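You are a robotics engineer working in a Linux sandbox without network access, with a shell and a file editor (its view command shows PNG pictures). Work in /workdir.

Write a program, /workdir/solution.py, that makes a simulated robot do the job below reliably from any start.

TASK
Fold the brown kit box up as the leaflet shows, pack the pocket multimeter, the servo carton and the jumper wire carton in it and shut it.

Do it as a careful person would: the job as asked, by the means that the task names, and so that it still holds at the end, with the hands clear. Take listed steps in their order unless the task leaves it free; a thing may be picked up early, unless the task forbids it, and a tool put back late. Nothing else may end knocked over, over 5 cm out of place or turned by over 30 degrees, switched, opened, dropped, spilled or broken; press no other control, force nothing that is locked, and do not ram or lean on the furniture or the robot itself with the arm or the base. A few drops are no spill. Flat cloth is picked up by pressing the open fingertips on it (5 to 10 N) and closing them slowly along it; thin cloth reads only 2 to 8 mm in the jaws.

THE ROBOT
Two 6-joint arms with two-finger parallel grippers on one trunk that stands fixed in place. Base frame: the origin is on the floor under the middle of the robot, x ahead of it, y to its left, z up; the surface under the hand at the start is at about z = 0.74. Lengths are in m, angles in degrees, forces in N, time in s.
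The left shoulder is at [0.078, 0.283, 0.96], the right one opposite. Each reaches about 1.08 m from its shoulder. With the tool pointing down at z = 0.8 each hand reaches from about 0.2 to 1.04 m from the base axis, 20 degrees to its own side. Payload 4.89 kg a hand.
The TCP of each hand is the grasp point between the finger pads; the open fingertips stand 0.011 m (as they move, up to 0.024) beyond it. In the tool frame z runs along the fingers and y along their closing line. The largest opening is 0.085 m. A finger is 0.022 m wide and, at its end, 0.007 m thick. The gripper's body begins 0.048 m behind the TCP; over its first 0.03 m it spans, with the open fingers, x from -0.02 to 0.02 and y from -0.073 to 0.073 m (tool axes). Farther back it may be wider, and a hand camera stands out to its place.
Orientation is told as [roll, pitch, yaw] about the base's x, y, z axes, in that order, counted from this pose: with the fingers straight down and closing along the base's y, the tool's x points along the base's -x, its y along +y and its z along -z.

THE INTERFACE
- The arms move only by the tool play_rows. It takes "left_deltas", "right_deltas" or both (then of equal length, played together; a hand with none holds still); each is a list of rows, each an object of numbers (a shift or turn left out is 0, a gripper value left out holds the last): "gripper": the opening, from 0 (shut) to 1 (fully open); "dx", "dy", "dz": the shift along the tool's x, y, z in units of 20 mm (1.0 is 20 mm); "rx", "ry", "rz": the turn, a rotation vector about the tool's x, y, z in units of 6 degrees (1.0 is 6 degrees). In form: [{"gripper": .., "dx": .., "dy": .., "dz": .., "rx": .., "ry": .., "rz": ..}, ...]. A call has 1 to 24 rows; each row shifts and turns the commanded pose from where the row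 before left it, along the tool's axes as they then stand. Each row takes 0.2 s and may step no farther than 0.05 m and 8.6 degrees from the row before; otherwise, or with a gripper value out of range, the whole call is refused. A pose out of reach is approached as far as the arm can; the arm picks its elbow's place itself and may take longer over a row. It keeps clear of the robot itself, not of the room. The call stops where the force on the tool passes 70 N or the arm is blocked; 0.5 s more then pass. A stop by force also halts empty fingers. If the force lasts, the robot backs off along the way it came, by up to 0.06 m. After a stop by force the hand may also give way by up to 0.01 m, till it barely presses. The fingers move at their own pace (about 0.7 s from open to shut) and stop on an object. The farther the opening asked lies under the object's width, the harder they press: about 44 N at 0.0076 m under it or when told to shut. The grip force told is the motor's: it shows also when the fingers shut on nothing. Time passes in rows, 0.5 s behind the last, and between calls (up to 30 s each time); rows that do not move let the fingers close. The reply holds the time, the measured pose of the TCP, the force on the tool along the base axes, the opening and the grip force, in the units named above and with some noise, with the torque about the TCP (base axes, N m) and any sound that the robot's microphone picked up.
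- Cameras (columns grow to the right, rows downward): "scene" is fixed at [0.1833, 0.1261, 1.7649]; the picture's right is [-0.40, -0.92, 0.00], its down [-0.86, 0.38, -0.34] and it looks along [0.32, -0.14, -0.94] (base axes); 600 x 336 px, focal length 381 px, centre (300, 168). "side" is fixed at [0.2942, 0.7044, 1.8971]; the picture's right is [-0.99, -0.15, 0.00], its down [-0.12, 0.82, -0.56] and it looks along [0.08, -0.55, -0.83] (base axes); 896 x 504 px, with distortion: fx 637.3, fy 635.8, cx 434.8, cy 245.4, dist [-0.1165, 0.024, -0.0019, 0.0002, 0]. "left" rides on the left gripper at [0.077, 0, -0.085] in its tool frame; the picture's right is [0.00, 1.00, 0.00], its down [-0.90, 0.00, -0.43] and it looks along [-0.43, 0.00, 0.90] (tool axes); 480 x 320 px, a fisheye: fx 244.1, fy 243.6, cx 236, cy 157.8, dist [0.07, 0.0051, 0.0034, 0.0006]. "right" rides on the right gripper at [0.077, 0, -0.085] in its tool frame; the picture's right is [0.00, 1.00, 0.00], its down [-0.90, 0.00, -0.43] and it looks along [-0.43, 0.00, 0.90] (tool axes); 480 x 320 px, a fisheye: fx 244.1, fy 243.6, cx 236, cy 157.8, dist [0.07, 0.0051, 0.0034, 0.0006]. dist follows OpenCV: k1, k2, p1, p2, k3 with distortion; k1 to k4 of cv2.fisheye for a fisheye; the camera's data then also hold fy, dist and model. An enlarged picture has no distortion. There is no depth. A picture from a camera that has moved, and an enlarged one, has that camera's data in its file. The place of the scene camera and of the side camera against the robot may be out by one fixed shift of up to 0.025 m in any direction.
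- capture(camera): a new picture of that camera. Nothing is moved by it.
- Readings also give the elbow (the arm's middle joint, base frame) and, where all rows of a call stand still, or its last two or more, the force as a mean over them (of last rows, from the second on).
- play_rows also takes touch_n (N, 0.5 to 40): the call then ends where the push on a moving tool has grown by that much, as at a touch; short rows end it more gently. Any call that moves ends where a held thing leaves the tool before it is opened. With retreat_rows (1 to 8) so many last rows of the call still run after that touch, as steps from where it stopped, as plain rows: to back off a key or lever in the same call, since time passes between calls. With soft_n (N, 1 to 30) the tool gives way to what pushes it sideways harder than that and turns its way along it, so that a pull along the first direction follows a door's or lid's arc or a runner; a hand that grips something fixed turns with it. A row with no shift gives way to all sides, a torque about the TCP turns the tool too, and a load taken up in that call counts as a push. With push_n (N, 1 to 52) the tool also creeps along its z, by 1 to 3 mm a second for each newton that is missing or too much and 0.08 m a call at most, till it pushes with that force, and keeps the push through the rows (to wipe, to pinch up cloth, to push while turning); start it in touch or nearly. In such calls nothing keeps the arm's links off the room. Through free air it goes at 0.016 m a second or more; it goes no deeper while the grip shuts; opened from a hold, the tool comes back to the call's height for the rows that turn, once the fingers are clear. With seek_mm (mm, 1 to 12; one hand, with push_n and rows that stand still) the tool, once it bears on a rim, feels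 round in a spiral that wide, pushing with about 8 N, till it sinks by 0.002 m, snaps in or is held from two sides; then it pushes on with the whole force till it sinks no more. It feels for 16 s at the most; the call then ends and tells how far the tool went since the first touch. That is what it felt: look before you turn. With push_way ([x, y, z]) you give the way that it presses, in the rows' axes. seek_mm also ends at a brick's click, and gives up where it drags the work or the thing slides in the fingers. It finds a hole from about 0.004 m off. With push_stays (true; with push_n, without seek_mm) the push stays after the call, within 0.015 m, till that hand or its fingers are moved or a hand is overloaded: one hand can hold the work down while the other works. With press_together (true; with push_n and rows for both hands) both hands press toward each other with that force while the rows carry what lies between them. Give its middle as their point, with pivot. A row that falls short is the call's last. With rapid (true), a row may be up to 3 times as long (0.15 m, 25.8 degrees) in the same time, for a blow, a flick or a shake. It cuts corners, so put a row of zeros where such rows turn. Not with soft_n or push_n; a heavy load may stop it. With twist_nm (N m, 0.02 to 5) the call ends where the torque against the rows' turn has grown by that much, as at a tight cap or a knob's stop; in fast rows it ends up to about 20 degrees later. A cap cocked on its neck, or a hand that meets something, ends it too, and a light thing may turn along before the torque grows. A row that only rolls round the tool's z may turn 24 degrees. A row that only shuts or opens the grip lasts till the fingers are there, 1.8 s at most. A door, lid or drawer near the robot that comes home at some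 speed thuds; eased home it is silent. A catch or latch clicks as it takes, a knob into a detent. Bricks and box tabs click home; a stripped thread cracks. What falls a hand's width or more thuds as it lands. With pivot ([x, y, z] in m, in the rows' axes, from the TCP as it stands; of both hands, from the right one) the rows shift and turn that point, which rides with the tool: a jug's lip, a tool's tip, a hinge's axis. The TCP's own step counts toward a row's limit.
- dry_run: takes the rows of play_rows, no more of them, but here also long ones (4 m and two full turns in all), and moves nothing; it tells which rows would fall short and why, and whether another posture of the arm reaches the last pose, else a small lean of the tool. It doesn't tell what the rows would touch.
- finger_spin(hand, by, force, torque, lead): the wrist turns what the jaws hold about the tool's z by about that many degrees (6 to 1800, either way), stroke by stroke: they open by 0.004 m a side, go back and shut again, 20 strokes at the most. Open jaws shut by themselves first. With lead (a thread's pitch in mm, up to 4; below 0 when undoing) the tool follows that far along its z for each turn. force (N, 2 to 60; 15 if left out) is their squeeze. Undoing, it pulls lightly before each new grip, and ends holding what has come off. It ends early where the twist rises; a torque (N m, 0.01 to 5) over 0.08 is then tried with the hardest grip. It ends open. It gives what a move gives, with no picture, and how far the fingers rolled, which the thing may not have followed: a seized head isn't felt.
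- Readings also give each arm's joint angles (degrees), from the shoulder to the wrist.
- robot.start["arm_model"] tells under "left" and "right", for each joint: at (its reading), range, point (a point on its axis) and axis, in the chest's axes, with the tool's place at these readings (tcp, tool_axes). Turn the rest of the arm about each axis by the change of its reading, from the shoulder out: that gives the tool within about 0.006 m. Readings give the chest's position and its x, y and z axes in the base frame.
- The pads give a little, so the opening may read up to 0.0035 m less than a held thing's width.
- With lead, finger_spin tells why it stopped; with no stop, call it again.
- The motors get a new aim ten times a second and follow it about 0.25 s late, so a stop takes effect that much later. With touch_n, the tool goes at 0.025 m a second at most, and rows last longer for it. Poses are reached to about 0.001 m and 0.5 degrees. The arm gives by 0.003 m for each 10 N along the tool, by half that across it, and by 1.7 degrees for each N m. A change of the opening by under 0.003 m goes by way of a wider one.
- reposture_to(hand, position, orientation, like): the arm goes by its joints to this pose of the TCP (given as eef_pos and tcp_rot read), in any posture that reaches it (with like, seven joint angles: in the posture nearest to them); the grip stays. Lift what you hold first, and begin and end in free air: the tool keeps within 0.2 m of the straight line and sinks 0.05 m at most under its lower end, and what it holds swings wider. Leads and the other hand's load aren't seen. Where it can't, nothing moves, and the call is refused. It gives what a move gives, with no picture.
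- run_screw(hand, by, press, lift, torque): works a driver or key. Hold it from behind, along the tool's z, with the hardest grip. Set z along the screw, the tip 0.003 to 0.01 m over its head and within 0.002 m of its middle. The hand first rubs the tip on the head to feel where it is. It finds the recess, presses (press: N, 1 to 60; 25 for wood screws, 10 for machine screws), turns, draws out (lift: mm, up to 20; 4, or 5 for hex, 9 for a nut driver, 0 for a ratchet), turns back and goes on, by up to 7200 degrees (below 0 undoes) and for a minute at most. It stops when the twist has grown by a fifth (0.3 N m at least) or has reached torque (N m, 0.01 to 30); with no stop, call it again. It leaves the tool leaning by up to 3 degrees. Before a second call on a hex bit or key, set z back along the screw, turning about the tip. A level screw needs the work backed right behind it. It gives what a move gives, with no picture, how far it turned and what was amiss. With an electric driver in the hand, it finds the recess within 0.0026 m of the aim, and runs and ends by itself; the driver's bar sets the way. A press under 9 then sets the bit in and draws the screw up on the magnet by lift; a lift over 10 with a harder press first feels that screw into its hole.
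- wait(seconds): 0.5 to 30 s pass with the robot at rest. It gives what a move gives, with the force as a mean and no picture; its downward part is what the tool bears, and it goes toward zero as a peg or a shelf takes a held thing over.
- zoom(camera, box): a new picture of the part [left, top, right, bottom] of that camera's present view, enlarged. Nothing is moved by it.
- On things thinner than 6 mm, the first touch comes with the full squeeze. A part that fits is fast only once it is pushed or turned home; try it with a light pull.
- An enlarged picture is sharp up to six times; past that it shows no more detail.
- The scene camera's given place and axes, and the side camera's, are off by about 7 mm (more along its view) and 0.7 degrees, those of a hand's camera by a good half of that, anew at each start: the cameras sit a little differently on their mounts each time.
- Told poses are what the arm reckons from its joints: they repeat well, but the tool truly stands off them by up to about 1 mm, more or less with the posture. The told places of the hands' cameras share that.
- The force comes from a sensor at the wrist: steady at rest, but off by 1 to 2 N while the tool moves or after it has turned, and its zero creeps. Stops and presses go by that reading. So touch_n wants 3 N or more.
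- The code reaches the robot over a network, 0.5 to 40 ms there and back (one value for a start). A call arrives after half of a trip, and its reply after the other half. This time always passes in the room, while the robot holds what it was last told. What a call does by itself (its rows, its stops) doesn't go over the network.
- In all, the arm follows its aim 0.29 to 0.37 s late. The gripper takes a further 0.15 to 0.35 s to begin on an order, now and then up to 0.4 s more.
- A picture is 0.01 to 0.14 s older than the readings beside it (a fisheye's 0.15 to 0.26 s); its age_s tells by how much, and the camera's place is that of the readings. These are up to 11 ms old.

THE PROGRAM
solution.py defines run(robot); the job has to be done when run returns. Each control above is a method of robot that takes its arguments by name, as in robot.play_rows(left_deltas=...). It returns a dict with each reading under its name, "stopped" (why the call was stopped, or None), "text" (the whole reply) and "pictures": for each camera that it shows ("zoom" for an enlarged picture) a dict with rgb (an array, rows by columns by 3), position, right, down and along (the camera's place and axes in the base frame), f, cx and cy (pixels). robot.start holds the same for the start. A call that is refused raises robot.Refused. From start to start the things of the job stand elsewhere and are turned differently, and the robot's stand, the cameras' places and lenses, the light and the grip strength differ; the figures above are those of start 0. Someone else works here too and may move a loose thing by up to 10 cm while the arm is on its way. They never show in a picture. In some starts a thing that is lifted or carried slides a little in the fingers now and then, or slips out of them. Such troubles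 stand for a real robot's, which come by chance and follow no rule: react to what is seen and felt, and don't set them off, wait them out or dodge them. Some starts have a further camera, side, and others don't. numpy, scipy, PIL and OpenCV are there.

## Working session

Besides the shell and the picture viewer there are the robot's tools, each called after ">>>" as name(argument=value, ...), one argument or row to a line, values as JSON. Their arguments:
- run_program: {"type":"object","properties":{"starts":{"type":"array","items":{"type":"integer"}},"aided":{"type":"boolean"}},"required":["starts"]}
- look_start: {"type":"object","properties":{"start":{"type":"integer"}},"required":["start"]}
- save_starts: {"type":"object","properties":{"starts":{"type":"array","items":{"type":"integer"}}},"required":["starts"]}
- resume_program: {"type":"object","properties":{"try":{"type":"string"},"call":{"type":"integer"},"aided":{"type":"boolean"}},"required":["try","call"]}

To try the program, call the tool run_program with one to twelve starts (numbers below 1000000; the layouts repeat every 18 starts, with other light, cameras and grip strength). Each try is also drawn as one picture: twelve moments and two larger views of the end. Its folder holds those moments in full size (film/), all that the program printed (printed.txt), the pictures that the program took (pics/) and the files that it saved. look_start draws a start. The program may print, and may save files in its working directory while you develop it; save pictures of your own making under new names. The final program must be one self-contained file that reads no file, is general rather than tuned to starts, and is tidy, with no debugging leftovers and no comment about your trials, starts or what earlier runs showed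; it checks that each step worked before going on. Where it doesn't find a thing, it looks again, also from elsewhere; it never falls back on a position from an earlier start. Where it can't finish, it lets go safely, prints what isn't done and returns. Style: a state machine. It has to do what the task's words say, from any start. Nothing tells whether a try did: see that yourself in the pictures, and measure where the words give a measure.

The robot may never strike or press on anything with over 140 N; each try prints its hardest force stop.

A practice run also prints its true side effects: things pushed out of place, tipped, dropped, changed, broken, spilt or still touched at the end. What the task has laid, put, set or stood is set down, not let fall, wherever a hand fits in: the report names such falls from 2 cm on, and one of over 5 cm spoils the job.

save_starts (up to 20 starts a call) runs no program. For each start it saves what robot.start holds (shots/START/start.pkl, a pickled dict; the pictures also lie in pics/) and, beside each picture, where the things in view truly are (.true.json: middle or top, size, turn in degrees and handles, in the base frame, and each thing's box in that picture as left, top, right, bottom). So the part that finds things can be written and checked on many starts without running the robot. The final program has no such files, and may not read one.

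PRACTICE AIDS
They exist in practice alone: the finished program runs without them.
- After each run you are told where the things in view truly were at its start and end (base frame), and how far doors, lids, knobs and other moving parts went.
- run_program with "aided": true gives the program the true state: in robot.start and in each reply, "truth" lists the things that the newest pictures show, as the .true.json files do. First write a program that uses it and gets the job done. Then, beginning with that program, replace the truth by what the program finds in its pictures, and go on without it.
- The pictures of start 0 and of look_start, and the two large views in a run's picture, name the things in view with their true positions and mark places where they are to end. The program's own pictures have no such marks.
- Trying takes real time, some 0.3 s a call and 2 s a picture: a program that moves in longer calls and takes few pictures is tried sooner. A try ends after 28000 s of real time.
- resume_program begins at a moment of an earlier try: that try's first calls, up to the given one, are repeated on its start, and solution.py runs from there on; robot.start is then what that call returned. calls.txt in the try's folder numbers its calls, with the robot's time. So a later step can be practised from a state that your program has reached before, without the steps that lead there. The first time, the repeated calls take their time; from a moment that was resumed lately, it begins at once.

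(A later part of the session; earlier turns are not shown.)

```bash
cd /workdir/dev; cat s4.py
```

```text
# ---------------------------------------------------------------------------- the job

FINGER = 11.0
TRAVEL, CARRY = 110.0, 75.0
SIDE_YAW = {NEAR: -180, FAR: 0}
FOUND, SURE = 0.55, 0.62

# How an item is held (its sizes across and along the jaws, the turn of its own axes to the
# jaws') and its slot in the box (u, v and the direction of the jaws' x).
Grip = namedtuple("Grip", "across along turn slot")
GRIP = {METER: Grip(54, 90, 90, (-45, -24, -90)),
        JUMPER: Grip(38, 86, 0, (42, -30, 0)),
        SERVO: Grip(66, 44, 90, (36, 33, -90))}
STEPS = ("survey", "square", "sides", "ears", "front", "roll", "lock", "slide", "back", "wings", "flap",
         "lift", "pack", "stow", "shut")
CREASES = {"sides": [("side", NEAR), ("side", FAR)],
           "ears": [("ear", side, end) for side in (NEAR, FAR) for end in (1, -1)],
           "front": ["front", "top"], "roll": ["front"], "lock": ["front"],
           "back": ["back", "flap"], "wings": [("wing", NEAR), ("wing", FAR)], "flap": ["flap"],
           "lift": ["back"], "shut": ["back", "lid", "flap"]}
RETRIES = 5
NOMINAL = {"front": 90.0, "top": 90.0, "inner": 90.0}


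def other(hand):
    return LEFT if hand == RIGHT else RIGHT


class Cell:
    """What the robot knows of the box and the items, and the skills that the steps share."""

    def __init__(self, robot):
        self.hands = Hands(robot)
        self.mounts = {LEFT: np.zeros(6), RIGHT: np.zeros(6)}
        self.colours = {}
        self.box, self.folds, self.items = None, {}, {}
        self.pressing, self.waiting, self.held, self.packed = {}, list(ITEMS), None, []
        self.troubled, self.setbacks = None, Counter()

    # -- seeing

    def pictures(self, *hands):
        """Takes pictures once the arms have come to rest."""
        self.hands.wait(0.5)
        views = []
        for hand in hands:
            self.hands.settle(hand)
            picture = self.hands.call("capture", camera=hand)["pictures"][hand]
            view = View(picture, hand, self.hands.body(hand)[0] + sum(self.hands.body(other(hand)), []))
            view.set_mount(self.mounts[hand])
            if hand in self.colours:
                view.table, view.card = self.colours[hand]
            views.append(view)
        return views

    def read_box(self, view, scan):
        """Fits the box to a picture; the creases in scan may stand anywhere in their ranges."""
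        def attempt(box):
            folds = dict(self.folds)
            for name, angles in 2 * list(scan.items()):
                folds[name] = search_fold(view, box, folds, name, angles)
            return fit_box([view], box, folds, [name for name in folds if name not in self.fixed()])

        sighting = attempt(self.box)
        if sighting.match < 0.6:
            found = search_box(view, self.box, self.folds, np.arange(-48, 49, 3.0))
            found = search_box(view, found, self.folds, np.arange(-6, 7, 2.0))
            sighting = max(sighting, attempt(found), key=lambda result: result.match)
        return sighting

    def fixed(self):
        return NOMINAL if self.folds.get("inner") == 90 else ()

    def look(self, hand, v, scan=None, u=0.0, height=220.0):
        """Looks at the box from above, from a second place too if need be."""
        yaw = -90 if hand == LEFT else 90
        for rise in (0, 70):
            self.hands.move(hand, [self.hands.raised(hand, TRAVEL + 20),
                                   self.box.tip((u, v - rise * yaw / 180, height + rise), yaw)])
            self.pressing.pop(hand, None)
            view, = self.pictures(hand)
            sighting = self.read_box(view, scan or {})
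            if sighting.match > FOUND:
                self.box, self.folds = sighting.box, sighting.folds
                return view
        raise Setback("the box is not to be seen as expected")

    # -- shared skills

    def clear(self, *hands, height=TRAVEL + 20):
        self.hands.both(**{hand: [self.hands.raised(hand, height)] for hand in hands})
        for hand in hands:
            self.pressing.pop(hand, None)

    def hold(self, hand, u, v, lean=None, over=TRAVEL):
        """Presses a panel on the table with the shut fingers, leaning away from the other hand."""
        if self.pressing.get(hand) == (u, v):
            return
        yaw = -90 if hand == LEFT else 90
        lean = lean or (0, -35 * np.sign(yaw))

        def at(z):
            return self.box.tip((u, v, z), yaw, lean, (0, FINGER * np.sign(lean[1])))

        self.hands.move(hand, [self.hands.raised(hand, over), at(over), at(12)])
        self.hands.move(hand, [at(-10)], step=5)
        if self.box.local(self.hands.pose(hand).pos - at(CARD).pos + self.box.origin)[2] > 6:
            raise Setback("the holding finger stands on something")
        self.pressing[hand] = (u, v)
        self.folds.pop("base", None)
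        if v < BACK_V and "back" in self.folds:
            self.folds["base"] = self.folds["back"]

    def pry(self, hand, reach, depth):
        """Bends a flat panel up by the friction of a fingertip that pushes on its edge.

        reach(x, z) is the waypoint for the finger's face at x out from the crease and z up.
        """
        self.hands.move(hand, [self.hands.raised(hand, TRAVEL), reach(-20, 90), reach(depth + 6, 22),
                               reach(depth + 6, 6), reach(depth + 6, 6)])
        self.hands.settle(hand)
        self.hands.move(hand, [reach(depth + 6, 0.3), reach(depth - 6, 0.3)], step=3)
        self.hands.move(hand, [reach((depth - 6) * cosd(angle), (depth - 6) * sind(angle) + 0.3)
                               for angle in range(5, 46, 5)])

    def flip(self, hand, name, along, depth, yaw, top, dwell, leans):
        """Folds a side panel up, and so far beyond upright that it springs back to upright."""
        panel = PANELS[name]
        out = panel.out[:2]
        hinge = panel.hinge[:2] * np.abs(out) + along * np.abs(out[::-1])

        def reach(x, z, share=0.0):
            lean = vec(*leans[0]) * (1 - share) + vec(*leans[1]) * share
            return self.box.tip((*(hinge + out * x), z + 7 * abs(sind(leans[0][1])) * (1 - share)),
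                                yaw, lean, -FINGER * out)

        def arc(angle):
            share = np.interp(angle, (50, 90), (0, 1))
            if angle <= 90:
                radius = depth - np.interp(angle, (30, 60), (4, 1.5))
                return reach(radius * cosd(angle) + 1.5 * sind(angle), radius * sind(angle) - 6.5, share)
            radius = depth - 9
            return reach(radius * cosd(angle) + 1.5 * sind(angle),
                         1.5 + radius * sind(angle) - 1.5 * cosd(angle), share)

        self.pry(hand, reach, depth)
        self.hands.move(hand, [reach(depth - 3, 0.67 * depth), reach(depth + 7, 0.5 * depth),
                               reach(depth + 7, 7)], step=12)
        angles = (20, 20, 27, 34, 41, 48, 55, 62, 70, 80, 90, *np.linspace(100, top, 2 + (top - 100) // 9))
        self.hands.move(hand, [arc(angle) for angle in angles], step=7)
        if dwell:
            self.hands.wait(dwell)
        self.hands.move(hand, [arc(angle) for angle in np.linspace(top, 95, 4)]
                        + [reach(18, depth - 3, 1), reach(16, depth + 10, 1), reach(-20, 90, 1)], step=15)

    def swing(self, hand, path, angles, pull):
        """Leads the pinched lid round the back crease, keeping it just taut; returns the new pull."""
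        for start, end in zip(angles, angles[1:]):
            self.hands.move(hand, [path(angle, pull) for angle in np.linspace(start, end, 5)[1:]], step=22)
            outward = self.box.rot @ vec(0, -cosd(end), sind(end))
            give = (self.hands.pose(hand).pos - self.hands.aim[hand].pos) @ outward
            pull += np.clip(give + 1.5, -5, 2)
        return pull

    def expect(self, name, least):
        if self.folds.get(name, 0) < least:
            raise Setback(f"{name} stands at {self.folds.get(name, 0):.0f} degrees only")


class Job(Cell):
    """The state machine. Each state does one step, checks it and names the next state."""

    def survey(self):
        """Finds the blank, the items and the free room, and calibrates the hand cameras."""
        hands, ahead = self.hands, Frame(400, 0, 0)
        self.clear(LEFT, RIGHT, height=370)
        for shift in (-60, -200, 120):
            hands.both([ahead.tip((0, shift + 190, 350), 0, (8, 0), width=OPEN)],
                       [ahead.tip((0, shift - 190, 350), 0, (8, 0), width=OPEN)])
            views = self.pictures(LEFT, RIGHT)
            colours = {view.hand: learn_colours(view) for view in views}
            if None in colours.values():
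                continue
            for view in views:
                view.table, view.card = colours[view.hand]
            guess = search_box(views[1], Frame(420, shift - 100, 0), {}, np.arange(-180, 180, 4.0))
            sighting = fit_box(views, guess, {}, mounts=dict(self.mounts))
            if sighting.match > 0.6:
                break
        else:
            raise Setback("the blank was not found")
        self.colours, middle = colours, Frame(sighting.box.x, sighting.box.y, 0)
        hands.both([middle.tip((0, 140, 300), -90, width=OPEN)], [middle.tip((0, -240, 300), 90, width=OPEN)])
        views += self.pictures(LEFT, RIGHT)
        hands.both([middle.tip((130, 240, 300), 0, (20, 0), width=OPEN)],
                   [middle.tip((130, -120, 280), 0, (20, 0), width=OPEN)])
        views += self.pictures(LEFT, RIGHT)
        sighting = fit_box(views, sighting.box, {}, mounts=self.mounts)
        if sighting.match < 0.7:
            raise Setback("the pictures of the blank disagree")
        self.box = sighting.box
        for item in ITEMS:
            self.items[item] = self.find_loose(item, views[-2::-2])
        depth = free_depth(views, self.box) or self.box.x + 200
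        nearest = min(self.footprint(item)[:, 1].min() for item in ITEMS)
        self.workplace = Frame(min(depth - 200, 475), min(nearest - 215, -130), 0)
        return "square"

    def find_loose(self, item, views):
        """Finds an item beside the box in the given pictures, else in new ones from other places."""
        def search(view):
            return find_item(view, item, (self.box.x + 30, self.box.y + 200), 330)

        for view in views:
            find = search(view)
            if find.match > SURE:
                return find.pose
        for u, v, yaw in ((20, 250, 0), (150, 250, 0), (40, 330, -90), (40, 200, -90), (-40, 230, -150)):
            place = Frame(self.box.x, self.box.y, 0).tip((u, v, 280), yaw, width=OPEN)
            self.hands.move(LEFT, [self.hands.raised(LEFT, 200), place])
            find = search(*self.pictures(LEFT))
            if find.match > SURE:
                return find.pose
        raise Setback(f"the {item.name} was not found")

    def footprint(self, item):
        steps = np.linspace(-0.5, 0.5, 7)
        return self.items[item].world([(x * item.size[0], y * item.size[1], 0) for x in steps for y in steps])

    def square(self):
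        """Draws the blank with two fingertips to where both hands can work on it."""
        def fingers(pose, z):
            return (pose.tip((0, 30 if "front" in self.folds else 165, z), -90, (0, 10), (0, FINGER)),
                    pose.tip((45, -190, z), 90, (0, -10), (0, -FINGER)))

        for _ in range(7):
            box, goal = self.box, self.workplace
            shift, spin = goal.origin - box.origin, wrap(goal.yaw - box.yaw)
            if abs(shift[0]) < 10 and abs(shift[1]) < 14 and abs(spin) < 3.5:
                return "sides"
            shift *= min(1.15, 90 / np.linalg.norm(shift))
            spin = np.clip(1.4 * spin, -24, 24)
            poses = [Frame(*(box.origin + share * shift)[:2], box.yaw + share * spin)
                     for share in np.linspace(0, 1, 25)]
            self.hands.both(*zip(fingers(box, 200), fingers(box, 15)))
            self.hands.both(*zip(fingers(box, -1)), step=4)
            self.hands.both(*zip(*(fingers(pose, -1) for pose in poses[1:])))
            self.hands.both(*zip(fingers(poses[-1], 10), fingers(poses[-1], 200)))
            self.box = Frame(*(box.origin + 0.85 * shift)[:2], box.yaw + 0.6 * spin)
            self.look(LEFT, 100, height=260)
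        raise Setback("the blank could not be drawn into place")

    def steady(self, hand, u, v, look_v, lean=None):
        """Holds the box down with one hand and makes sure with the other that it lies as thought."""
        if self.pressing.get(hand) != (u, v):
            before = self.box
            self.hold(hand, u, v, lean)
            self.look(other(hand), look_v)
            if np.linalg.norm(self.box.world((u, v, 0)) - before.world((u, v, 0))) > 12:
                raise Setback("the box has been moved")

    def sides(self):
        """Leaflet step 2."""
        for side in (NEAR, FAR):
            name = "side", side
            if self.folds.get(name, 0) < 78:
                self.steady(RIGHT, 0, -10, 90)
                self.flip(LEFT, name, 20, WALL, SIDE_YAW[side], 160, 10, ((3 if side == NEAR else 0, 0), (0, 12)))
                self.folds.update({name: 91, ("ear", side, 1): -28, ("ear", side, -1): -28})
                self.look(LEFT, 90, {name: np.arange(0, 111, 5), ("ear", side, 1): np.arange(-50, 21, 5)})
                self.expect(name, 78)
        return "ears"

    def ears(self):
        """Leaflet step 3. The outer finger pushes low down, so that the side does not tip in."""
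        for side, end in ((FAR, -1), (NEAR, -1), (NEAR, 1), (FAR, 1)):
            name = "ear", side, end
            if self.folds.get(name, 0) > 60:
                continue
            look_v = 90 if end > 0 else -10
            if end > 0:
                self.steady(RIGHT, 0, -50, look_v)
            elif side == FAR:
                self.steady(RIGHT, 0, -200, look_v)
            else:
                self.steady(RIGHT, 50, -190, look_v, (20, -10))

            def arc(angle, z=12, gap=0):
                along = vec(-side * sind(angle), end * cosd(angle))
                behind = vec(side * cosd(angle), end * sind(angle))
                spot = (vec(side * SIDE_U, end * EAR_V) + 38 * along
                        + behind * (CARD / 2 + gap + np.abs(behind) @ (7, FINGER)))
                return self.box.tip((*spot, z), -90, (0, 4), (side * 42, 0), 70)

            self.hands.move(LEFT, [self.hands.raised(LEFT, TRAVEL), arc(90, 85), arc(20, 58),
                                   arc(-42, 55, 8), arc(-42, 12, 8)])
            self.hands.move(LEFT, [arc(angle) for angle in np.linspace(-42, 170, 16)], step=12)
            self.hands.move(LEFT, [arc(angle) for angle in np.linspace(170, 70, 6)]
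                            + [arc(60, 12, 5), arc(60, 80, 5)], step=20)
            self.folds[name] = 87
            self.look(LEFT, look_v, {name: np.arange(-40, 101, 7)})
            self.expect(name, 60)
        return "front"

    def front(self):
        """Leaflet step 4, and the first bend of the two creases that step 5 rolls over."""
        hands = self.hands
        if self.folds.get("front", 0) > 35 and self.folds.get("top", 0) > 30:
            return "roll"
        self.steady(RIGHT, 0, -50, 150)

        def reach(v, z, lean=0):
            return self.box.tip((0, v, z), -90, (0, lean), (0, -FINGER))

        def raising(angle):
            lean, under = np.interp(angle, (5, 25), (5, 35)), np.interp(angle, (5, 25), (6, 10))
            radius = np.interp(angle, (5, 25, 60), (95, 96, 97))
            return reach(FRONT_V + radius * cosd(angle) + 1.5 * sind(angle) - under * sind(lean),
                         radius * sind(angle) - under * cosd(lean), lean)

        def bending(angle):
            v, z = FRONT_V - 6.6 * sind(angle / 2), 49.7 + 6.6 * cosd(angle / 2)
            return reach(v - 36 * sind(angle) + 1.5 * cosd(angle), z + 36 * cosd(angle) + 1.5 * sind(angle),
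                         np.interp(angle, (30, 100), (35, 5)))

        if folded(self.folds)["inner"][:, 2].max() < 14:
            self.pry(LEFT, lambda x, z: reach(132 + x, z), 49)
            hands.move(LEFT, [reach(175, 30), reach(188, 25), reach(188, 2.5, 5)], step=12)
        else:
            hands.move(LEFT, [hands.raised(LEFT, TRAVEL), reach(188, TRAVEL), reach(188, 2.5, 5)])
        hands.move(LEFT, [raising(angle) for angle in (*np.linspace(5, 25, 7), *np.linspace(30, 90, 12))], step=10)
        hands.move(LEFT, [bending(angle) for angle in np.linspace(0, 105, 15)], step=10)
        hands.wait(6)
        hands.move(LEFT, [bending(angle) for angle in (90, 70, 50, 30)] + [reach(110, 110, 35)], step=15)
        self.folds.update(front=50, top=53, inner=9)
        self.look(LEFT, 190, {"front": np.arange(0, 81, 5), "top": np.arange(0, 81, 5)})
        self.expect("front", 35)
        self.expect("top", 30)
        return "roll"

    def roll(self):
        """Leaflet step 5: the jaws close round the front wall and roll the inner wall down."""
        hands = self.hands
        self.steady(RIGHT, 0, -50, 190)
        hands.clicks = 0

        def outer(v, z, lean, width):
            return self.box.tip((0, v, z), -180, (0, lean), (0, width / 2), width)

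        def rolling(angle):
            v, z = 77.5 - 27 * sind(angle) + 1.5 * cosd(angle), 51 + 27 * cosd(angle) + 1.5 * sind(angle)
            rise = max(z - 32, 0)
            return outer(79, z - rise, np.degrees(np.arctan2(rise, 79 - v)), np.hypot(rise, 79 - v))

        hands.move(LEFT, [outer(165, 140, 30, 43), outer(165, 90, 48, 43), outer(155, 32, 48, 43)])
        hands.move(LEFT, [outer(130, 32, 48, 43), outer(105, 32, 48, 43), outer(90, 32, 48, 43)], step=8)
        self.folds.update(top=57, inner=40)
        hands.move(LEFT, [rolling(angle) for angle in range(70, 141, 10)], step=3, swing=3, slips=9)
        hands.move(LEFT, [outer(80, z, 0, 26) for z in (31, 31, 20, 9)], step=4)
        for v, lean, width in ((82.5, 4, 18), (84.5, 6, 10), (87, 4, 0)):
            hands.move(LEFT, [outer(v, 9, lean, width)] * 4)
        hands.wait(1)
        if hands.pose(LEFT).width > 14:
            raise Setback("the inner wall did not roll down")
        return "lock"

    def lock(self):
        """Brings the tabs over their slots and presses them home; each clicks as it takes."""
        hands, u = self.hands, (0, 0, 45, -45)[self.setbacks["lock"] % 4]
        self.steady(RIGHT, 0, -50, 150)

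        def astride(z, lean=0, width=0.0):
            return self.box.tip((u, 78, z), -180, (0, lean), width=width)

        if hands.tip(LEFT)[2] > TABLE + 30:
            hands.move(LEFT, [hands.raised(LEFT, TRAVEL), astride(80, 0, 40), astride(58, 0, 40)])
            hands.move(LEFT, [astride(8, 0, 40)], touch_n=20)
        for lean in (0, -3, -6):
            hands.move(LEFT, [astride(8, lean)] * 7)
        hands.move(LEFT, [astride(8, -6, 34)] * 5 + [astride(8, 0, 34), astride(80, 0, 34)])
        hands.move(LEFT, [self.box.tip((u, 79, z), -90) for z in (80, 58)])
        hands.move(LEFT, [self.box.tip((u, 79, z), -90) for z in (50, 47, 44, 41, 38, 38, 38)], step=4)
        if hands.clicks < 2:
            raise Setback("the tabs did not click into their slots")
        self.folds.update(NOMINAL)
        self.look(LEFT, 130)
        return "slide"

    def slide(self):
        """Draws the box towards the items, so that the left hand can reach round the lid."""
        hands = self.hands
        self.clear(RIGHT)
        hands.move(RIGHT, [self.box.tip((0, -270, 200), 90)])
        room = np.concatenate([self.grasp_room(item) for item in ITEMS])
        room = room[np.abs(room[:, 0] - self.workplace.x) < 115]
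        goal = Frame(self.workplace.x + 8, room[:, 1].min(initial=60) - 90, 0)
        if abs(goal.y - self.box.y) > 15 or abs(goal.x - self.box.x) > 12 or abs(self.box.yaw) > 4:
            hands.move(LEFT, [self.box.tip((0, 78, z), -180, width=30) for z in (100, 20)])
            hands.grip(LEFT, 0)
            if not 4 < hands.pose(LEFT).width < 14:
                raise Setback("the front wall is not between the fingers")
            hands.move(LEFT, [goal.tip((0, 78, 21), -180)], step=20)
            self.box = goal
            hands.grip(LEFT, 30, 4)
            self.look(LEFT, 130)
        return "back"

    def grasp_room(self, item):
        """Points round an item and round the fingers that will take it."""
        across, along = GRIP[item].across / 2, GRIP[item].along / 2
        steps = np.linspace(-1, 1, 7)
        return self.grasp_frame(item).world(
            [(x * half_x, y * half_y, 0) for half_x, half_y in ((along, across), (16, across + 40))
             for x in steps for y in steps])

    def grasp_frame(self, item):
        """The item's frame, turned so that the jaws close along its y."""
        pose = self.items[item]
        return Frame(pose.x, pose.y, pose.yaw + GRIP[item].turn)

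    def back(self):
        """Leaflet step 6: the back wall is creased upright, led by the lid's flap.

        It is then laid down again, for the wings and the flap are folded against the table.
        """
        hands = self.hands
        self.steady(LEFT, 0, -190, -270)

        def reach(x, z):
            return self.box.tip((0, FLAP_V - x, z), 90, edge=(0, FINGER))

        def fork(v, z, width=30):
            return self.box.tip((0, v, z), 0, (0, -45), (0, -width / 2), width)

        def path(angle, pull):
            lean, radius = np.interp(angle, (0, 90), (-45, 20)), BACK_V - FLAP_V + pull
            return self.box.tip((0, BACK_V - radius * cosd(angle) + 17 * sind(lean),
                                 1.5 + radius * sind(angle) + 17 * cosd(lean)), 0, (0, lean))

        if self.folds.get("flap", 0) < 12:
            self.pry(RIGHT, reach, 40)
            hands.move(RIGHT, [reach(37, 27), reach(50, 27), reach(50, 60)])
            self.folds["flap"] = 16
        hands.move(RIGHT, [fork(-345, 70)])
        self.hold(LEFT, 0, -5)
        hands.move(RIGHT, [fork(-335, 7)])
        hands.move(RIGHT, [fork(-312, 6.5), fork(-296, 11)], step=6)
        hands.move(RIGHT, [fork(-296, 11, 15)] * 3 + [path(0, 0)] * 5)
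        if hands.pose(RIGHT).width < 0.8:
            raise Setback("the flap is not between the fingers")
        pull = self.swing(RIGHT, path, (0, 6, 18, 34, 52, 72, 92), 0.0)
        self.note("back up")
        self.swing(RIGHT, path, (92, 70, 48, 28, 12, 0), pull)
        hands.wait(6)
        hands.move(RIGHT, [fork(-296, 11)] * 4 + [fork(-325, 12), fork(-345, 30), fork(-345, 90)], step=12)
        self.folds["flap"] = 25
        self.look(RIGHT, -270, {"back": np.arange(0, 41, 4), "flap": np.arange(0, 81, 5)})
        return "wings"

    def wings(self):
        """Leaflet step 7, the two wings."""
        name = "wing", NEAR
        if self.folds.get(name, 0) < 82:
            self.clear(LEFT)
            self.hands.move(LEFT, [self.box.tip((0, -30, 150), -90)])
            self.steady(RIGHT, 60, -205, -60, (30, 0))
            self.flip(LEFT, name, -190, 40, -180, 162, 8, ((2, 11), (0, 12)))
            self.folds[name] = 94
            self.look(LEFT, -60, {name: np.arange(0, 116, 5)})
            self.expect(name, 82)
        name = "wing", FAR
        if self.folds.get(name, 0) < 82:
            self.clear(RIGHT)
            self.hands.move(RIGHT, [self.box.tip((60, -290, 150), 90)])
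            self.steady(LEFT, -20, -165, -270)
            self.flip(RIGHT, name, -245, 40, 0, 162, 8, ((0, 0), (0, -12)))
            self.folds[name] = 94
            self.look(RIGHT, -270, {name: np.arange(0, 116, 5)})
            self.expect(name, 82)
        return "flap"

    def flap(self):
        """Leaflet step 7, the flap."""
        if self.folds.get("flap", 0) < 42:
            self.steady(LEFT, -20, -165, -270)
            self.flip(RIGHT, "flap", 0, 40, 90, 115, 0, ((0, 0), (0, 0)))
            self.folds["flap"] = 56
            self.look(RIGHT, -270, {"flap": np.arange(0, 91, 5)})
            self.expect("flap", 42)
        return "lift"

    def lift(self):
        """Stands the back wall and the lid up again by the flap."""
        hands = self.hands
        self.clear(RIGHT)
        self.steady(LEFT, 0, -5, -270)

        def path(angle, pull, width=0.0, up=0.0):
            lean, radius = np.interp(angle, (15, 90), (0, 35)), BACK_V - FLAP_V + pull
            return self.box.tip((0, BACK_V - radius * cosd(angle) + 12 * sind(lean),
                                 1.5 + up + radius * sind(angle) + 12 * cosd(lean)), 0, (0, lean), width=width)

        hands.move(RIGHT, [path(0, 8, 60, 80), path(0, 8, 60)])
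        hands.move(RIGHT, [path(0, 0)] * 8)
        if hands.pose(RIGHT).width < 0.8:
            raise Setback("the flap is not between the fingers")
        pull = self.swing(RIGHT, path, (0, 6, 18, 34, 52, 72, 90), 0.0)
        hands.wait(5)
        self.note("lid up")
        pull = self.swing(RIGHT, path, (90, 70, 52), pull)
        hands.move(RIGHT, [path(52, pull, 60)] * 4 + [path(52, pull, 60, 70)])
        self.folds["back"] = 40
        self.look(RIGHT, -290, {"back": np.arange(0, 71, 4)}, height=300)
        self.expect("back", 22)
        self.look(LEFT, 20, height=170)
        return "pack"
```

```bash
cd /workdir/dev; cat s5.py dv.py
```

```text
    def pick_frame(self, item):
        """The one of the item's two grasp frames that suits the left wrist."""
        grasp = self.grasp_frame(item)
        return Frame(grasp.x, grasp.y, wrap(grasp.yaw + 60, 180) - 60)

    def gripping(self, place, z, shift=0.0):
        """The waypoint over a place for the hand that holds an item."""
        across = GRIP[self.held].across
        return place.tip((shift, 0, z), 0, width=across - 4)._replace(width=across - 7)

    def holding(self):
        return self.held and abs(self.hands.pose(LEFT).width - GRIP[self.held].across + 1) <= 4

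    def carry(self, ways, **options):
        self.hands.move(LEFT, ways, slips=0, **options)
        if not self.holding():
            raise Setback(f"the {self.held.name} is not between the fingers")

    def set_down(self, place, floor, shift=0.0):
        """Lowers the held item till it touches, lets it go and lifts the hand."""
        hands = self.hands
        hands.attempt([self.gripping(place, floor + 1, shift)], slips=0, touch_n=8)
        if hands.tip(LEFT)[2] > TABLE + floor + 18:
            raise Setback(f"the {self.held.name} met something on its way down")
        hands.grip(LEFT, GRIP[self.held].across + 9, 5)
        self.held = None
        hands.move(LEFT, [hands.raised(LEFT, 90)], step=20)

    def pack(self):
        """Grips the next item and lifts it."""
        if not self.waiting:
            return "shut"
        hands, item = self.hands, self.waiting[0]

        def over(z, width=min(GRIP[item].across + 18, OPEN)):
            return self.pick_frame(item).tip((0, 0, z), 0, width=width)

        hands.move(LEFT, [hands.raised(LEFT, 160), over(190, OPEN)])
        self.pressing.pop(LEFT, None)
        self.items[item] = self.find_loose(item, self.pictures(LEFT))
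        hands.move(LEFT, [over(160), over(70)])
        find = find_item(*self.pictures(LEFT), item, self.items[item].origin, 40)
        if find.match < FOUND:
            raise Setback(f"the {item.name} is no longer under the hand")
        self.items[item] = find.pose
        hands.move(LEFT, [over(70), over(32)])
        if hands.attempt([over(3)], touch_n=8):
            if self.setbacks["pack"] % 2:
                self.waiting.append(self.waiting.pop(0))
            raise Setback(f"a finger met something beside the {item.name}")
        self.held = item
        self.carry([self.gripping(self.pick_frame(item), 3)] * 7)
        self.carry([self.gripping(self.pick_frame(item), CARRY)], step=25)
        return "stow"

    def free_slot(self, item):
        """The place nearest to an item's own slot that leaves room for it and for the fingers."""
        grip, taken = GRIP[item], np.concatenate(self.packed + [np.full((1, 2), 1e3)])
        places = [(u, v, yaw) for u in range(-48, 49, 3) for v in range(-33, 37, 3) for yaw in (0, -90)]
        for u, v, yaw in sorted(places, key=lambda place: np.linalg.norm(vec(*place) - grip.slot)):
            thing, jaws = vec(grip.along, grip.across) / 2, vec(16, grip.across / 2 + 20)
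            if yaw:
                thing, jaws = thing[::-1], jaws[::-1]
            gaps = np.abs(taken - (u, v))
            if (abs(u) + thing[0] <= 86 and -70 <= v - thing[1] and v + thing[1] <= 56
                    and abs(u) + jaws[0] <= 93 and abs(v + 2) + jaws[1] <= 69
                    and not (gaps < thing + 6).all(1).any() and not (gaps < jaws).all(1).any()):
                return Frame(*self.box.world((u, v, 0))[:2], self.box.yaw + yaw)
        raise Setback(f"there is no room for the {item.name}")

    def in_place(self, pose):
        return np.linalg.norm(pose.origin - self.box.origin) < 9 and abs(wrap(pose.yaw - self.box.yaw)) < 3

    def box_moved(self):
        """Looks from behind the lid. Small differences are put down to that view's slant."""
        known = self.box
        self.look(RIGHT, -290, height=300)
        if self.in_place(known):
            self.box = known
        return self.box is not known

    def stow(self):
        """Carries the item over its slot, sets it down there and sees that it lies inside."""
        item, slot = self.held, self.free_slot(self.held)
        self.carry([self.gripping(slot, CARRY)], step=35)
        view, = self.pictures(LEFT)
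        sighting = self.read_box(view, {})
        if not (sighting.match > FOUND and self.in_place(sighting.box)) and self.box_moved():
            return "stow"
        hanging = Frame(slot.x, slot.y, slot.yaw + self.items[item].yaw - self.pick_frame(item).yaw)
        find = find_held(view, item, hanging, slot.rot[:2, 0], CARRY - 3)
        shift = -slot.local(find.pose.origin)[0] if find.match > FOUND else 0.0
        self.carry([self.gripping(slot, CARRY, shift)])
        self.set_down(slot, CARD, shift)
        if not self.inspect(item):
            raise Setback(f"the {item.name} does not lie in the box as it should")
        return "pack"

    def inspect(self, item):
        """Ticks an item off if it is seen in the box, clear of where the wings and the flap go."""
        find = find_item(self.look(LEFT, 5, height=170), item, self.box.origin, 85, CARD)
        if find.match > FOUND:
            self.items[item] = find.pose
            u, v, _ = self.box.local(self.footprint(item)).T
            if np.abs(u).max() < 92 and -79 < v.min() and v.max() < 64:
                self.waiting.remove(item)
                self.packed.append(np.column_stack([u, v]))
        return item not in self.waiting

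    def shut(self):
        """Leaflet step 8. The right hand brings the lid over, the left tucks the flap in."""
        hands = self.hands
        self.box_moved()
        back, bent = self.folds["back"], max(self.folds.get("lid", 0), 0)

        def finger(v, z, lean=35):
            return self.box.tip((0, v, z), -90, (0, lean), (0, -FINGER))

        def jaw(v, z, lean, width=60):
            return self.box.tip((0, v, z), 0, (0, -lean), (0, width / 2), width)

        def on_lid(wall, lid, along, lean, gap=1.5, width=60):
            slope = wall + max(lid, bent)
            return jaw(BACK_V - 48.2 * cosd(wall) - along * cosd(slope) - gap * sind(slope),
                       1.5 + 48.2 * sind(wall) + along * sind(slope) - gap * cosd(slope), lean, width)

        def astride(lid):
            return on_lid(90, lid, 50, np.degrees(np.arccos((50 * sind(lid) - 1.5 * cosd(lid) + 1.5) / 60)))

        def on_flap(lid, flap, along=28):
            rise, slope = 90 - lid, 90 - lid - flap
            return finger(BACK_V + 152.8 * cosd(rise) + along * cosd(slope) - 1.5 * sind(slope),
                          49.7 + 152.8 * sind(rise) + along * sind(slope) + 1.5 * cosd(slope), 20)

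        start = max(back - 23, 12)
        hands.both([hands.raised(LEFT, TRAVEL), finger(100, TRAVEL), finger(95, 30), finger(84, 30)],
                   [jaw(-300, 230, 30, 0), jaw(-300, 130, 55, 0), on_lid(start, 0, 170, 55, 6, 0)])
        hands.move(RIGHT, [on_lid(wall, 0, 137, 55, 6, 0) for wall in np.linspace(start, 90, 9)], step=20)
        hands.move(RIGHT, [on_lid(90, 0, 135, 55, 6)] * 3 + [on_lid(90, 10, 100, 60, 5), on_lid(90, 20, 55, 65, 3)], step=15)
        self.folds.update(back=50, lid=45, flap=60)
        hands.move(RIGHT, [astride(lid) for lid in (35, 50, 62, 70)], step=5, swing=5)
        self.note("lid 70")
        hands.move(LEFT, [finger(110, 45), finger(110, 90), on_flap(68, 45, 30)], step=20)
        hands.move(LEFT, [on_flap(68, flap) for flap in (60, 75, 90, 105, 118)], step=6)
        self.note("flap in")
        hands.both([on_flap(*spot) for spot in ((71, 118), (74, 116), (76, 112, 26), (78, 108, 22), (78, 108, 22))],
                   [astride(lid) for lid in (74, 78, 81, 84, 87)])
        self.note("tucked")
        hands.move(LEFT, [finger(95, 70, 20), finger(90, 125, 20), finger(55, 120, 15), finger(55, 95, 15)], step=20)
        hands.attempt([finger(55, 50, 15)], touch_n=15)
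        if self.box.local(hands.tip(LEFT))[2] > 68:
            raise Setback("the lid does not go down")
        hands.move(LEFT, [finger(55, 50, 15)], step=8)
        hands.wait(8)
        self.note("pressed")
        hands.move(RIGHT, [jaw(-70, 90, 33), jaw(-150, 170, 20), jaw(-260, 220, 0)])
        hands.move(LEFT, [finger(55, 60, 15), finger(100, 150, 15)])
        self.folds.update(back=90, lid=90, flap=90)
        hands.wait(3)
        self.look(LEFT, 70, {"lid": np.arange(30, 93, 4), "flap": (0, 20, 40, 90)}, u=-80)
        self.expect("lid", 84)
        self.expect("flap", 60)
        return "done"

    def let_go(self):
        """Opens the jaws that pinch card or nothing, and lifts both hands clear."""
        hands = self.hands
        hands.attempt(*([hands.aim[hand]] * 3 for hand in (LEFT, RIGHT)))
        if not self.holding():
            self.held = None
        for hand in (LEFT, RIGHT):
            width = hands.pose(hand).width
            if width > hands.aim[hand].width + 1 and not (hand == LEFT and self.held):
                hands.attempt(**{hand: [hands.pose(hand)._replace(width=min(width + 20, OPEN))] * 4})
        hands.attempt([hands.raised(LEFT, 160)], [hands.raised(RIGHT, 160)], step=25)
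        self.pressing.clear()
        self.folds.pop("base", None)

    def recover(self):
        """Backs off, sees how things now stand and names the state to go on with."""
        state, carried = self.troubled, self.held
        self.let_go()
        if state == "survey":
            return state
        if state in ("pack", "stow"):
            if self.held:
                return "stow"
            if carried:
                self.inspect(carried)
            return "pack"
        scan = {name: np.arange(-40 if name[0] == "ear" else 0, 106, 5) for name in CREASES.get(state, ())}
        if STEPS.index(state) <= STEPS.index("slide"):
            self.hands.move(RIGHT, [self.box.tip((0, -290, 260), 90)])
            self.look(LEFT, 100, scan, height=260)
        else:
            self.hands.move(LEFT, [self.box.tip((0, 100, 200), -90)])
            self.look(RIGHT, -290, scan, height=300)
        if state in ("square", "sides", "ears", "front"):
            return "square"
        if state in ("roll", "lock"):
            return "lock" if self.folds["front"] > 80 else "front"
        return state

    def work(self):
        state = "survey"
        while state != "done":
            try:
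                state = getattr(self, state)()
            except (Setback, self.hands.robot.Refused) as trouble:
                print(f"{state}: {trouble}")
                if state != "recover":
                    self.troubled = state
                self.setbacks[self.troubled] += 1
                if self.setbacks[self.troubled] > RETRIES:
                    return self.give_up()
                state = "recover"
        print("The box is folded, packed and shut.")

    def give_up(self):
        self.let_go()
        if self.held:
            place = self.pick_frame(self.held)
            self.carry([self.gripping(place, 160), self.gripping(place, 40)])
            self.set_down(place, 0)
        print("Not done:", ", ".join(STEPS[STEPS.index(self.troubled):]))

import pickle, glob, sys, types, time
def log(*a):
    with open('log.txt', 'a') as f: print(*a, file=f)
np.set_printoptions(precision=1, suppress=True, linewidth=200)
_m = sys.modules['devmod'] = types.ModuleType('devmod')
for _c in (Way, Frame, Item): _c.__module__ = 'devmod'; setattr(_m, _c.__name__, _c)
TN = {'front wall': 'front', 'wall top': 'top', 'inner wall': 'inner', 'back wall': 'back', 'lid': 'lid', 'lid flap': 'flap'}
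for _s, _n in ((NEAR, 'right'), (FAR, 'left')):
    TN[_n + ' side'] = ('side', _s); TN[_n + ' lid wing'] = ('wing', _s); TN[_n + ' front ear'] = ('ear', _s, 1); TN[_n + ' back ear'] = ('ear', _s, -1)
def short(k): return k if isinstance(k, str) else k[0] + ('N' if k[1] < 0 else 'F') + ('' if len(k) < 3 else 'f' if k[2] > 0 else 'b')
class DevHands(Hands):
    n = 0; pics = 0
    def __init__(self, robot):
        self.truth, self.fresh = {}, {}
        if 'left_eef_pos' in robot.start: super().__init__(robot)
        self.robot = robot
    def call(self, name, **kw):
        self.n += 1; r = super().call(name, **kw)
        self.reading = {k: v for k, v in self.reading.items() if k not in ('pictures', 'truth')}
        self.fresh = {t['name']: t for t in r.get('truth', []) or []}; self.truth.update(self.fresh)
        extra = [l for l in r['text'].split('\n') if l and not l.startswith(('left_', 'right_', 'left joints', 'right joints', 'chest', 'time_s', 'stops so far'))]
        if extra and name != 'capture': log('   NOTE', self.n, [e[:170] for e in extra])
        if name == 'play_rows':
            for h in (LEFT, RIGHT):
                if np.linalg.norm(self.force(h)) > 58: log('   FORCE', self.n, h, self.force(h))
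        if name == 'play_rows' and any(a <= self.n <= b for a, b in LOUD):
            B = JOB.box
            log('   ', self.n, *(f'{h[0]}{B.local(self.tip(h))} e{(self.pose(h).pos - WANT.get(h, self.aim[h]).pos) @ B.rot} F{(self.force(h) @ B.rot).round()} w{self.pose(h).width:.1f}' for h in (LEFT, RIGHT) if h + '_deltas' in kw), ' '.join(f'{short(k)}={v:.0f}' for k, v in JOB.true_folds().items() if k in WATCH))
        return r
    def _rows(self, hand, steps):
        rows, last = super()._rows(hand, steps); WANT[hand] = last
        return rows, last
WANT = {}; WATCH = ('front', 'top', 'inner', 'back', 'lid', 'flap') if UNTIL in ('done', 'pack') else ('front', 'top', 'inner', ('side', NEAR), ('ear', NEAR, 1))
def chopped(self, hand, ways, **options):
    if CHOP and any(a <= self.n + 1 <= b for a, b in LOUD):
        for k in range(0, len(ways), CHOP): Hands0.move(self, hand, ways[k:k + CHOP], **options)
    else: Hands0.move(self, hand, ways, **options)
def chopped_both(self, left=(), right=(), **options):
    if CHOP and len(left) == len(right) > CHOP and any(a <= self.n + 1 <= b for a, b in LOUD):
        for k in range(0, len(left), CHOP): Hands0.both(self, left[k:k + CHOP], right[k:k + CHOP], **options)
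    else: Hands0.both(self, left, right, **options)
Hands0 = Hands; DevHands.move = chopped; DevHands.both = chopped_both
class DevJob(Job):
    def __init__(self, robot):
        global Hands
        old, Hands = Hands, DevHands
        super().__init__(robot); Hands = old; self.shown = {}
    def true_folds(self): return {TN[n[14:]]: t['now'] for n, t in self.hands.fresh.items() if n[14:] in TN}
    def note(self, tag):
        H = self.hands; T = self.true_folds()
        d = ' '.join(f'{short(k)}={v:.0f}' for k, v in T.items() if abs(v - self.shown.get(k, 0)) > 3); self.shown.update(T)
        if self.box: log(f'[{H.n}] {tag}', *(f'{h[0]}{self.box.local(H.tip(h))} e{(H.pose(h).pos - H.aim[h].pos) @ self.box.rot} w{H.pose(h).width:.1f}' for h in (LEFT, RIGHT)), d)
    def read_box(self, view, scan):
        s = super().read_box(view, scan); H = self.hands; T = self.true_folds(); b = H.fresh.get('brown kit box'); out = ''
        if b: out = 'err %s %.1f' % (s.box.local(1000 * vec(*b['centre']))[:2], wrap(b['yaw'] - 180 - s.box.yaw))
        f = ' '.join(f'{short(k)}={s.folds.get(k, 0):.0f}' + (f'/{T[k]:.0f}' if k in T else '') for k in PANELS if k in scan or (k in T and abs(T[k] - s.folds.get(k, 0)) > 9))
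        log(f'[{H.n}] {view.hand[0]} box {s.box.x:.0f},{s.box.y:.0f},{s.box.yaw:.1f} m{s.match:.2f}', out, f); self.shown.update(T)
        with open('looks.pkl', 'ab') as o: pickle.dump((H.n, view.__dict__ | {'rgb': None, 'clear': view.clear.astype(np.uint8)}, self.box, self.folds, scan, s.box, s.folds, H.fresh), o)
        return s
    def item_note(self, tag, item, find):
        t = self.hands.fresh.get(item.name); p = find.pose
        log(f'[{self.hands.n}] {tag} {item.name[:6]} {self.box.local(p.origin)[:2]} {wrap(p.yaw - self.box.yaw):.0f} m{find.match:.2f}', 'err %s z%.0f %.1f' % (p.local(1000 * vec(*t['centre']))[:2], 1000 * t['centre'][2] - 740 - item.size[2] / 2, wrap(t['yaw'] - p.yaw, 180)) if t else '')
    def mark(self, name):
        H = self.hands
        with open('states.pkl', 'ab') as f:
            pickle.dump((H.n, name, {k: v for k, v in self.__dict__.items() if k not in ('hands', 'survey')}, {k: v for k, v in H.__dict__.items() if k != 'robot'}), f)
        log(f'== {name} call={H.n} t={H.reading["time_s"]}')
    def load(self, run, call):
        with open(f'/workdir/runs/{run}/states.pkl', 'rb') as f:
            while True:
                n, k, a, b = pickle.load(f)
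                if n == call and not (k == 'pack' and not a['waiting']): self.__dict__.update(a); self.hands.__dict__.update({'checks': {LEFT: 0, RIGHT: 0}, 'halted': set()} | b); return k
def spy(name):
    inner = globals()[name]
    def outer(view, item, *a, **k):
        find = inner(view, item, *a, **k)
        if JOB.state != 'survey' or find.match < 0.7: JOB.item_note(name, item, find)
        with open('items.pkl', 'ab') as o: pickle.dump((JOB.hands.n, name, view.__dict__ | {'rgb': None, 'clear': view.clear.astype(np.uint8)}, item.name, a, k, find.pose, find.match, JOB.hands.fresh.get(item.name)), o)
        return find
    globals()[name] = outer
spy('find_item'); spy('find_held')
class Stop(Exception): pass
def traced(name):
    inner = getattr(Job, name)
    def outer(self):
        self.mark(name); self.state = name
        if name == UNTIL: raise Stop
        try: return inner(self)
        except Setback as e: self.note('SETBACK ' + str(e)[:90]); raise
    setattr(DevJob, name, outer)
for _n in STEPS + ('recover',): traced(_n)
def run(robot):
    global JOB
    j = JOB = DevJob(robot)
    if RESUME:
        first = j.load(*RESUME); j.hands.wait(0.5)
        for h in (LEFT, RIGHT):
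            if j.hands.tip(h)[2] > 840: j.hands.settle(h)
        def once():
            del j.survey
            return first
        j.survey = once
    try: j.work()
    except Stop: pass
```

```bash
cd /workdir; ls runs | tail -15; ls runs/052_start27; sed -n '/== pack/,$p' runs/052_start27/log.txt | cut -c1-220 | head -70
```

```text
049_start20
049_start22
049_start23
049_start24
049_start25
050_start22
051_start19
052_start26
052_start27
052_start28
052_start29
052_start30
052_start31
052_start32
052_start33
calls.txt
film
film.png
items.pkl
log.txt
looks.pkl
pics
printed.txt
solution.py
states.pkl
== pack call=228 t=485.9
[231] find_item pocket [-112.5  182. ] -139 m0.85 err [-1. -1.] z-0 0.1
[234] find_item pocket [-112.9  182.2] -139 m0.79 err [-1.2 -0.6] z-0 0.2
== stow call=238 t=499.0
[241] l box 488,-29,-0.3 m0.98 err [ 0.3 -0.3] 0.3 
[241] find_held pocket [-47.9 -24.7] 180 m0.72 err [-1.7 -0.6] z72 -0.1
[248] l box 488,-28,-0.3 m0.95 err [-0.1 -0.7] 0.3 
[248] find_item pocket [-45.2 -23.3] 179 m0.70 err [-0.2  0.6] z2 0.1
== pack call=248 t=513.3
[251] find_item jumper [122.8 179. ] -15 m0.89 err [-0.9  0.6] z-0 -0.1
[254] find_item jumper [122.6 178.6] -15 m0.86 err [-0.8  1.1] z-0 -0.1
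   NOTE 256 ["stopped in row 1 (left hand): the force on the tool changed by as much as was asked; the commanded pose now lies on the row's line, as far along as the tool got"]
[256] SETBACK a finger met something beside the jumper wire carton l[122.9 178.7  11.9] e[0. 0. 0.] w56.4 r[  -1.4 -288.8  300.1] e[0. 0. 0.] w0.0 
== recover call=256 t=523.9
== pack call=258 t=526.9
[261] find_item jumper [112.2 122. ] -18 m0.88 err [-0.4  1.8] z-0 -0.0
[264] find_item jumper [112.6 122. ] -18 m0.86 err [-0.8  1.6] z-0 -0.1
   NOTE 266 ["stopped in row 1 (left hand): the force on the tool changed by as much as was asked; the commanded pose now lies on the row's line, as far along as the tool got"]
[266] SETBACK a finger met something beside the jumper wire carton l[113.4 121.8  11.1] e[0. 0. 0.] w56.4 r[  -1.4 -288.8  300.1] e[0. 0. 0.] w0.0 
== recover call=266 t=536.4
== pack call=268 t=539.4
[271] find_item servo  [  5.4 154.5] -8 m0.84 err [-0.2 -0.2] z-0 0.5
[274] find_item servo  [  4.9 154.3] -8 m0.87 err [0.4 0.1] z-0 0.6
== stow call=278 t=552.7
[281] l box 485,-31,-1.1 m0.91 err [2.1 0.3] 0.1 
[281] find_held servo  [34.4 28.6] -1 m0.84 err [0.4 4.8] z70 1.0
   NOTE 283 ["stopped in row 2 (left hand): the force on the tool changed by as much as was asked; the commanded pose now lies on the row's line, as far along as the tool got"]
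[288] l box 487,-30,-1.0 m0.95 err [ 0.9 -0.6] -0.0 
[288] find_item servo  [36.5 40.5] 1 m0.79 err [-1.3  0.5] z2 0.3
== pack call=288 t=566.8
[291] find_item jumper [111.6 125.9] -17 m0.89 err [-0.3  1.4] z-0 0.1
[294] find_item jumper [111.8 125.3] -17 m0.86 err [-0.6  1.9] z-0 0.2
   NOTE 296 ["stopped in row 1 (left hand): the force on the tool changed by as much as was asked; the commanded pose now lies on the row's line, as far along as the tool got"]
[296] SETBACK a finger met something beside the jumper wire carton l[111.9 125.4  11.8] e[0. 0. 0.] w56.0 r[   3.3 -286.6  300.1] e[0. 0. 0.] w0.0 
== recover call=296 t=577.2
== pack call=298 t=580.2
[301] find_item jumper [112.  125.7] -17 m0.88 err [-0.7  1.5] z-0 0.1
[304] find_item jumper [111.8 125.5] -17 m0.85 err [-0.7  1.7] z-0 -0.2
   NOTE 306 ["stopped in row 1 (left hand): the force on the tool changed by as much as was asked; the commanded pose now lies on the row's line, as far along as the tool got"]
[306] SETBACK a finger met something beside the jumper wire carton l[112.1 125.2  10.9] e[0. 0. 0.] w56.0 r[   3.3 -286.6  300.1] e[0. 0. 0.] w0.0 
== recover call=306 t=589.1
== pack call=308 t=592.2
[311] find_item jumper [111.7 125.8] -17 m0.88 err [-0.5  1.4] z-0 -0.0
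[314] find_item jumper [111.7 125.7] -17 m0.86 err [-0.5  1.6] z-0 0.2
   NOTE 316 ["stopped in row 1 (left hand): the force on the tool changed by as much as was asked; the commanded pose now lies on the row's line, as far along as the tool got"]
[316] SETBACK a finger met something beside the jumper wire carton l[111.8 125.6  11.4] e[0. 0. 0.] w56.0 r[   3.3 -286.6  300.1] e[0. 0. 0.] w0.0 
== recover call=316 t=601.0
== pack call=318 t=604.1
[321] find_item jumper [112.2 125.5] -17 m0.88 err [-1.   1.6] z-0 -0.1
[324] find_item jumper [112.  125.5] -17 m0.86 err [-0.8  1.7] z-0 -0.2
   NOTE 326 ["stopped in row 1 (left hand): the force on the tool changed by as much as was asked; the commanded pose now lies on the row's line, as far along as the tool got"]
[326] SETBACK a finger met something beside the jumper wire carton l[112.1 125.1  11.5] e[0. 0. 0.] w56.0 r[   3.3 -286.6  300.1] e[0. 0. 0.] w0.0 
```

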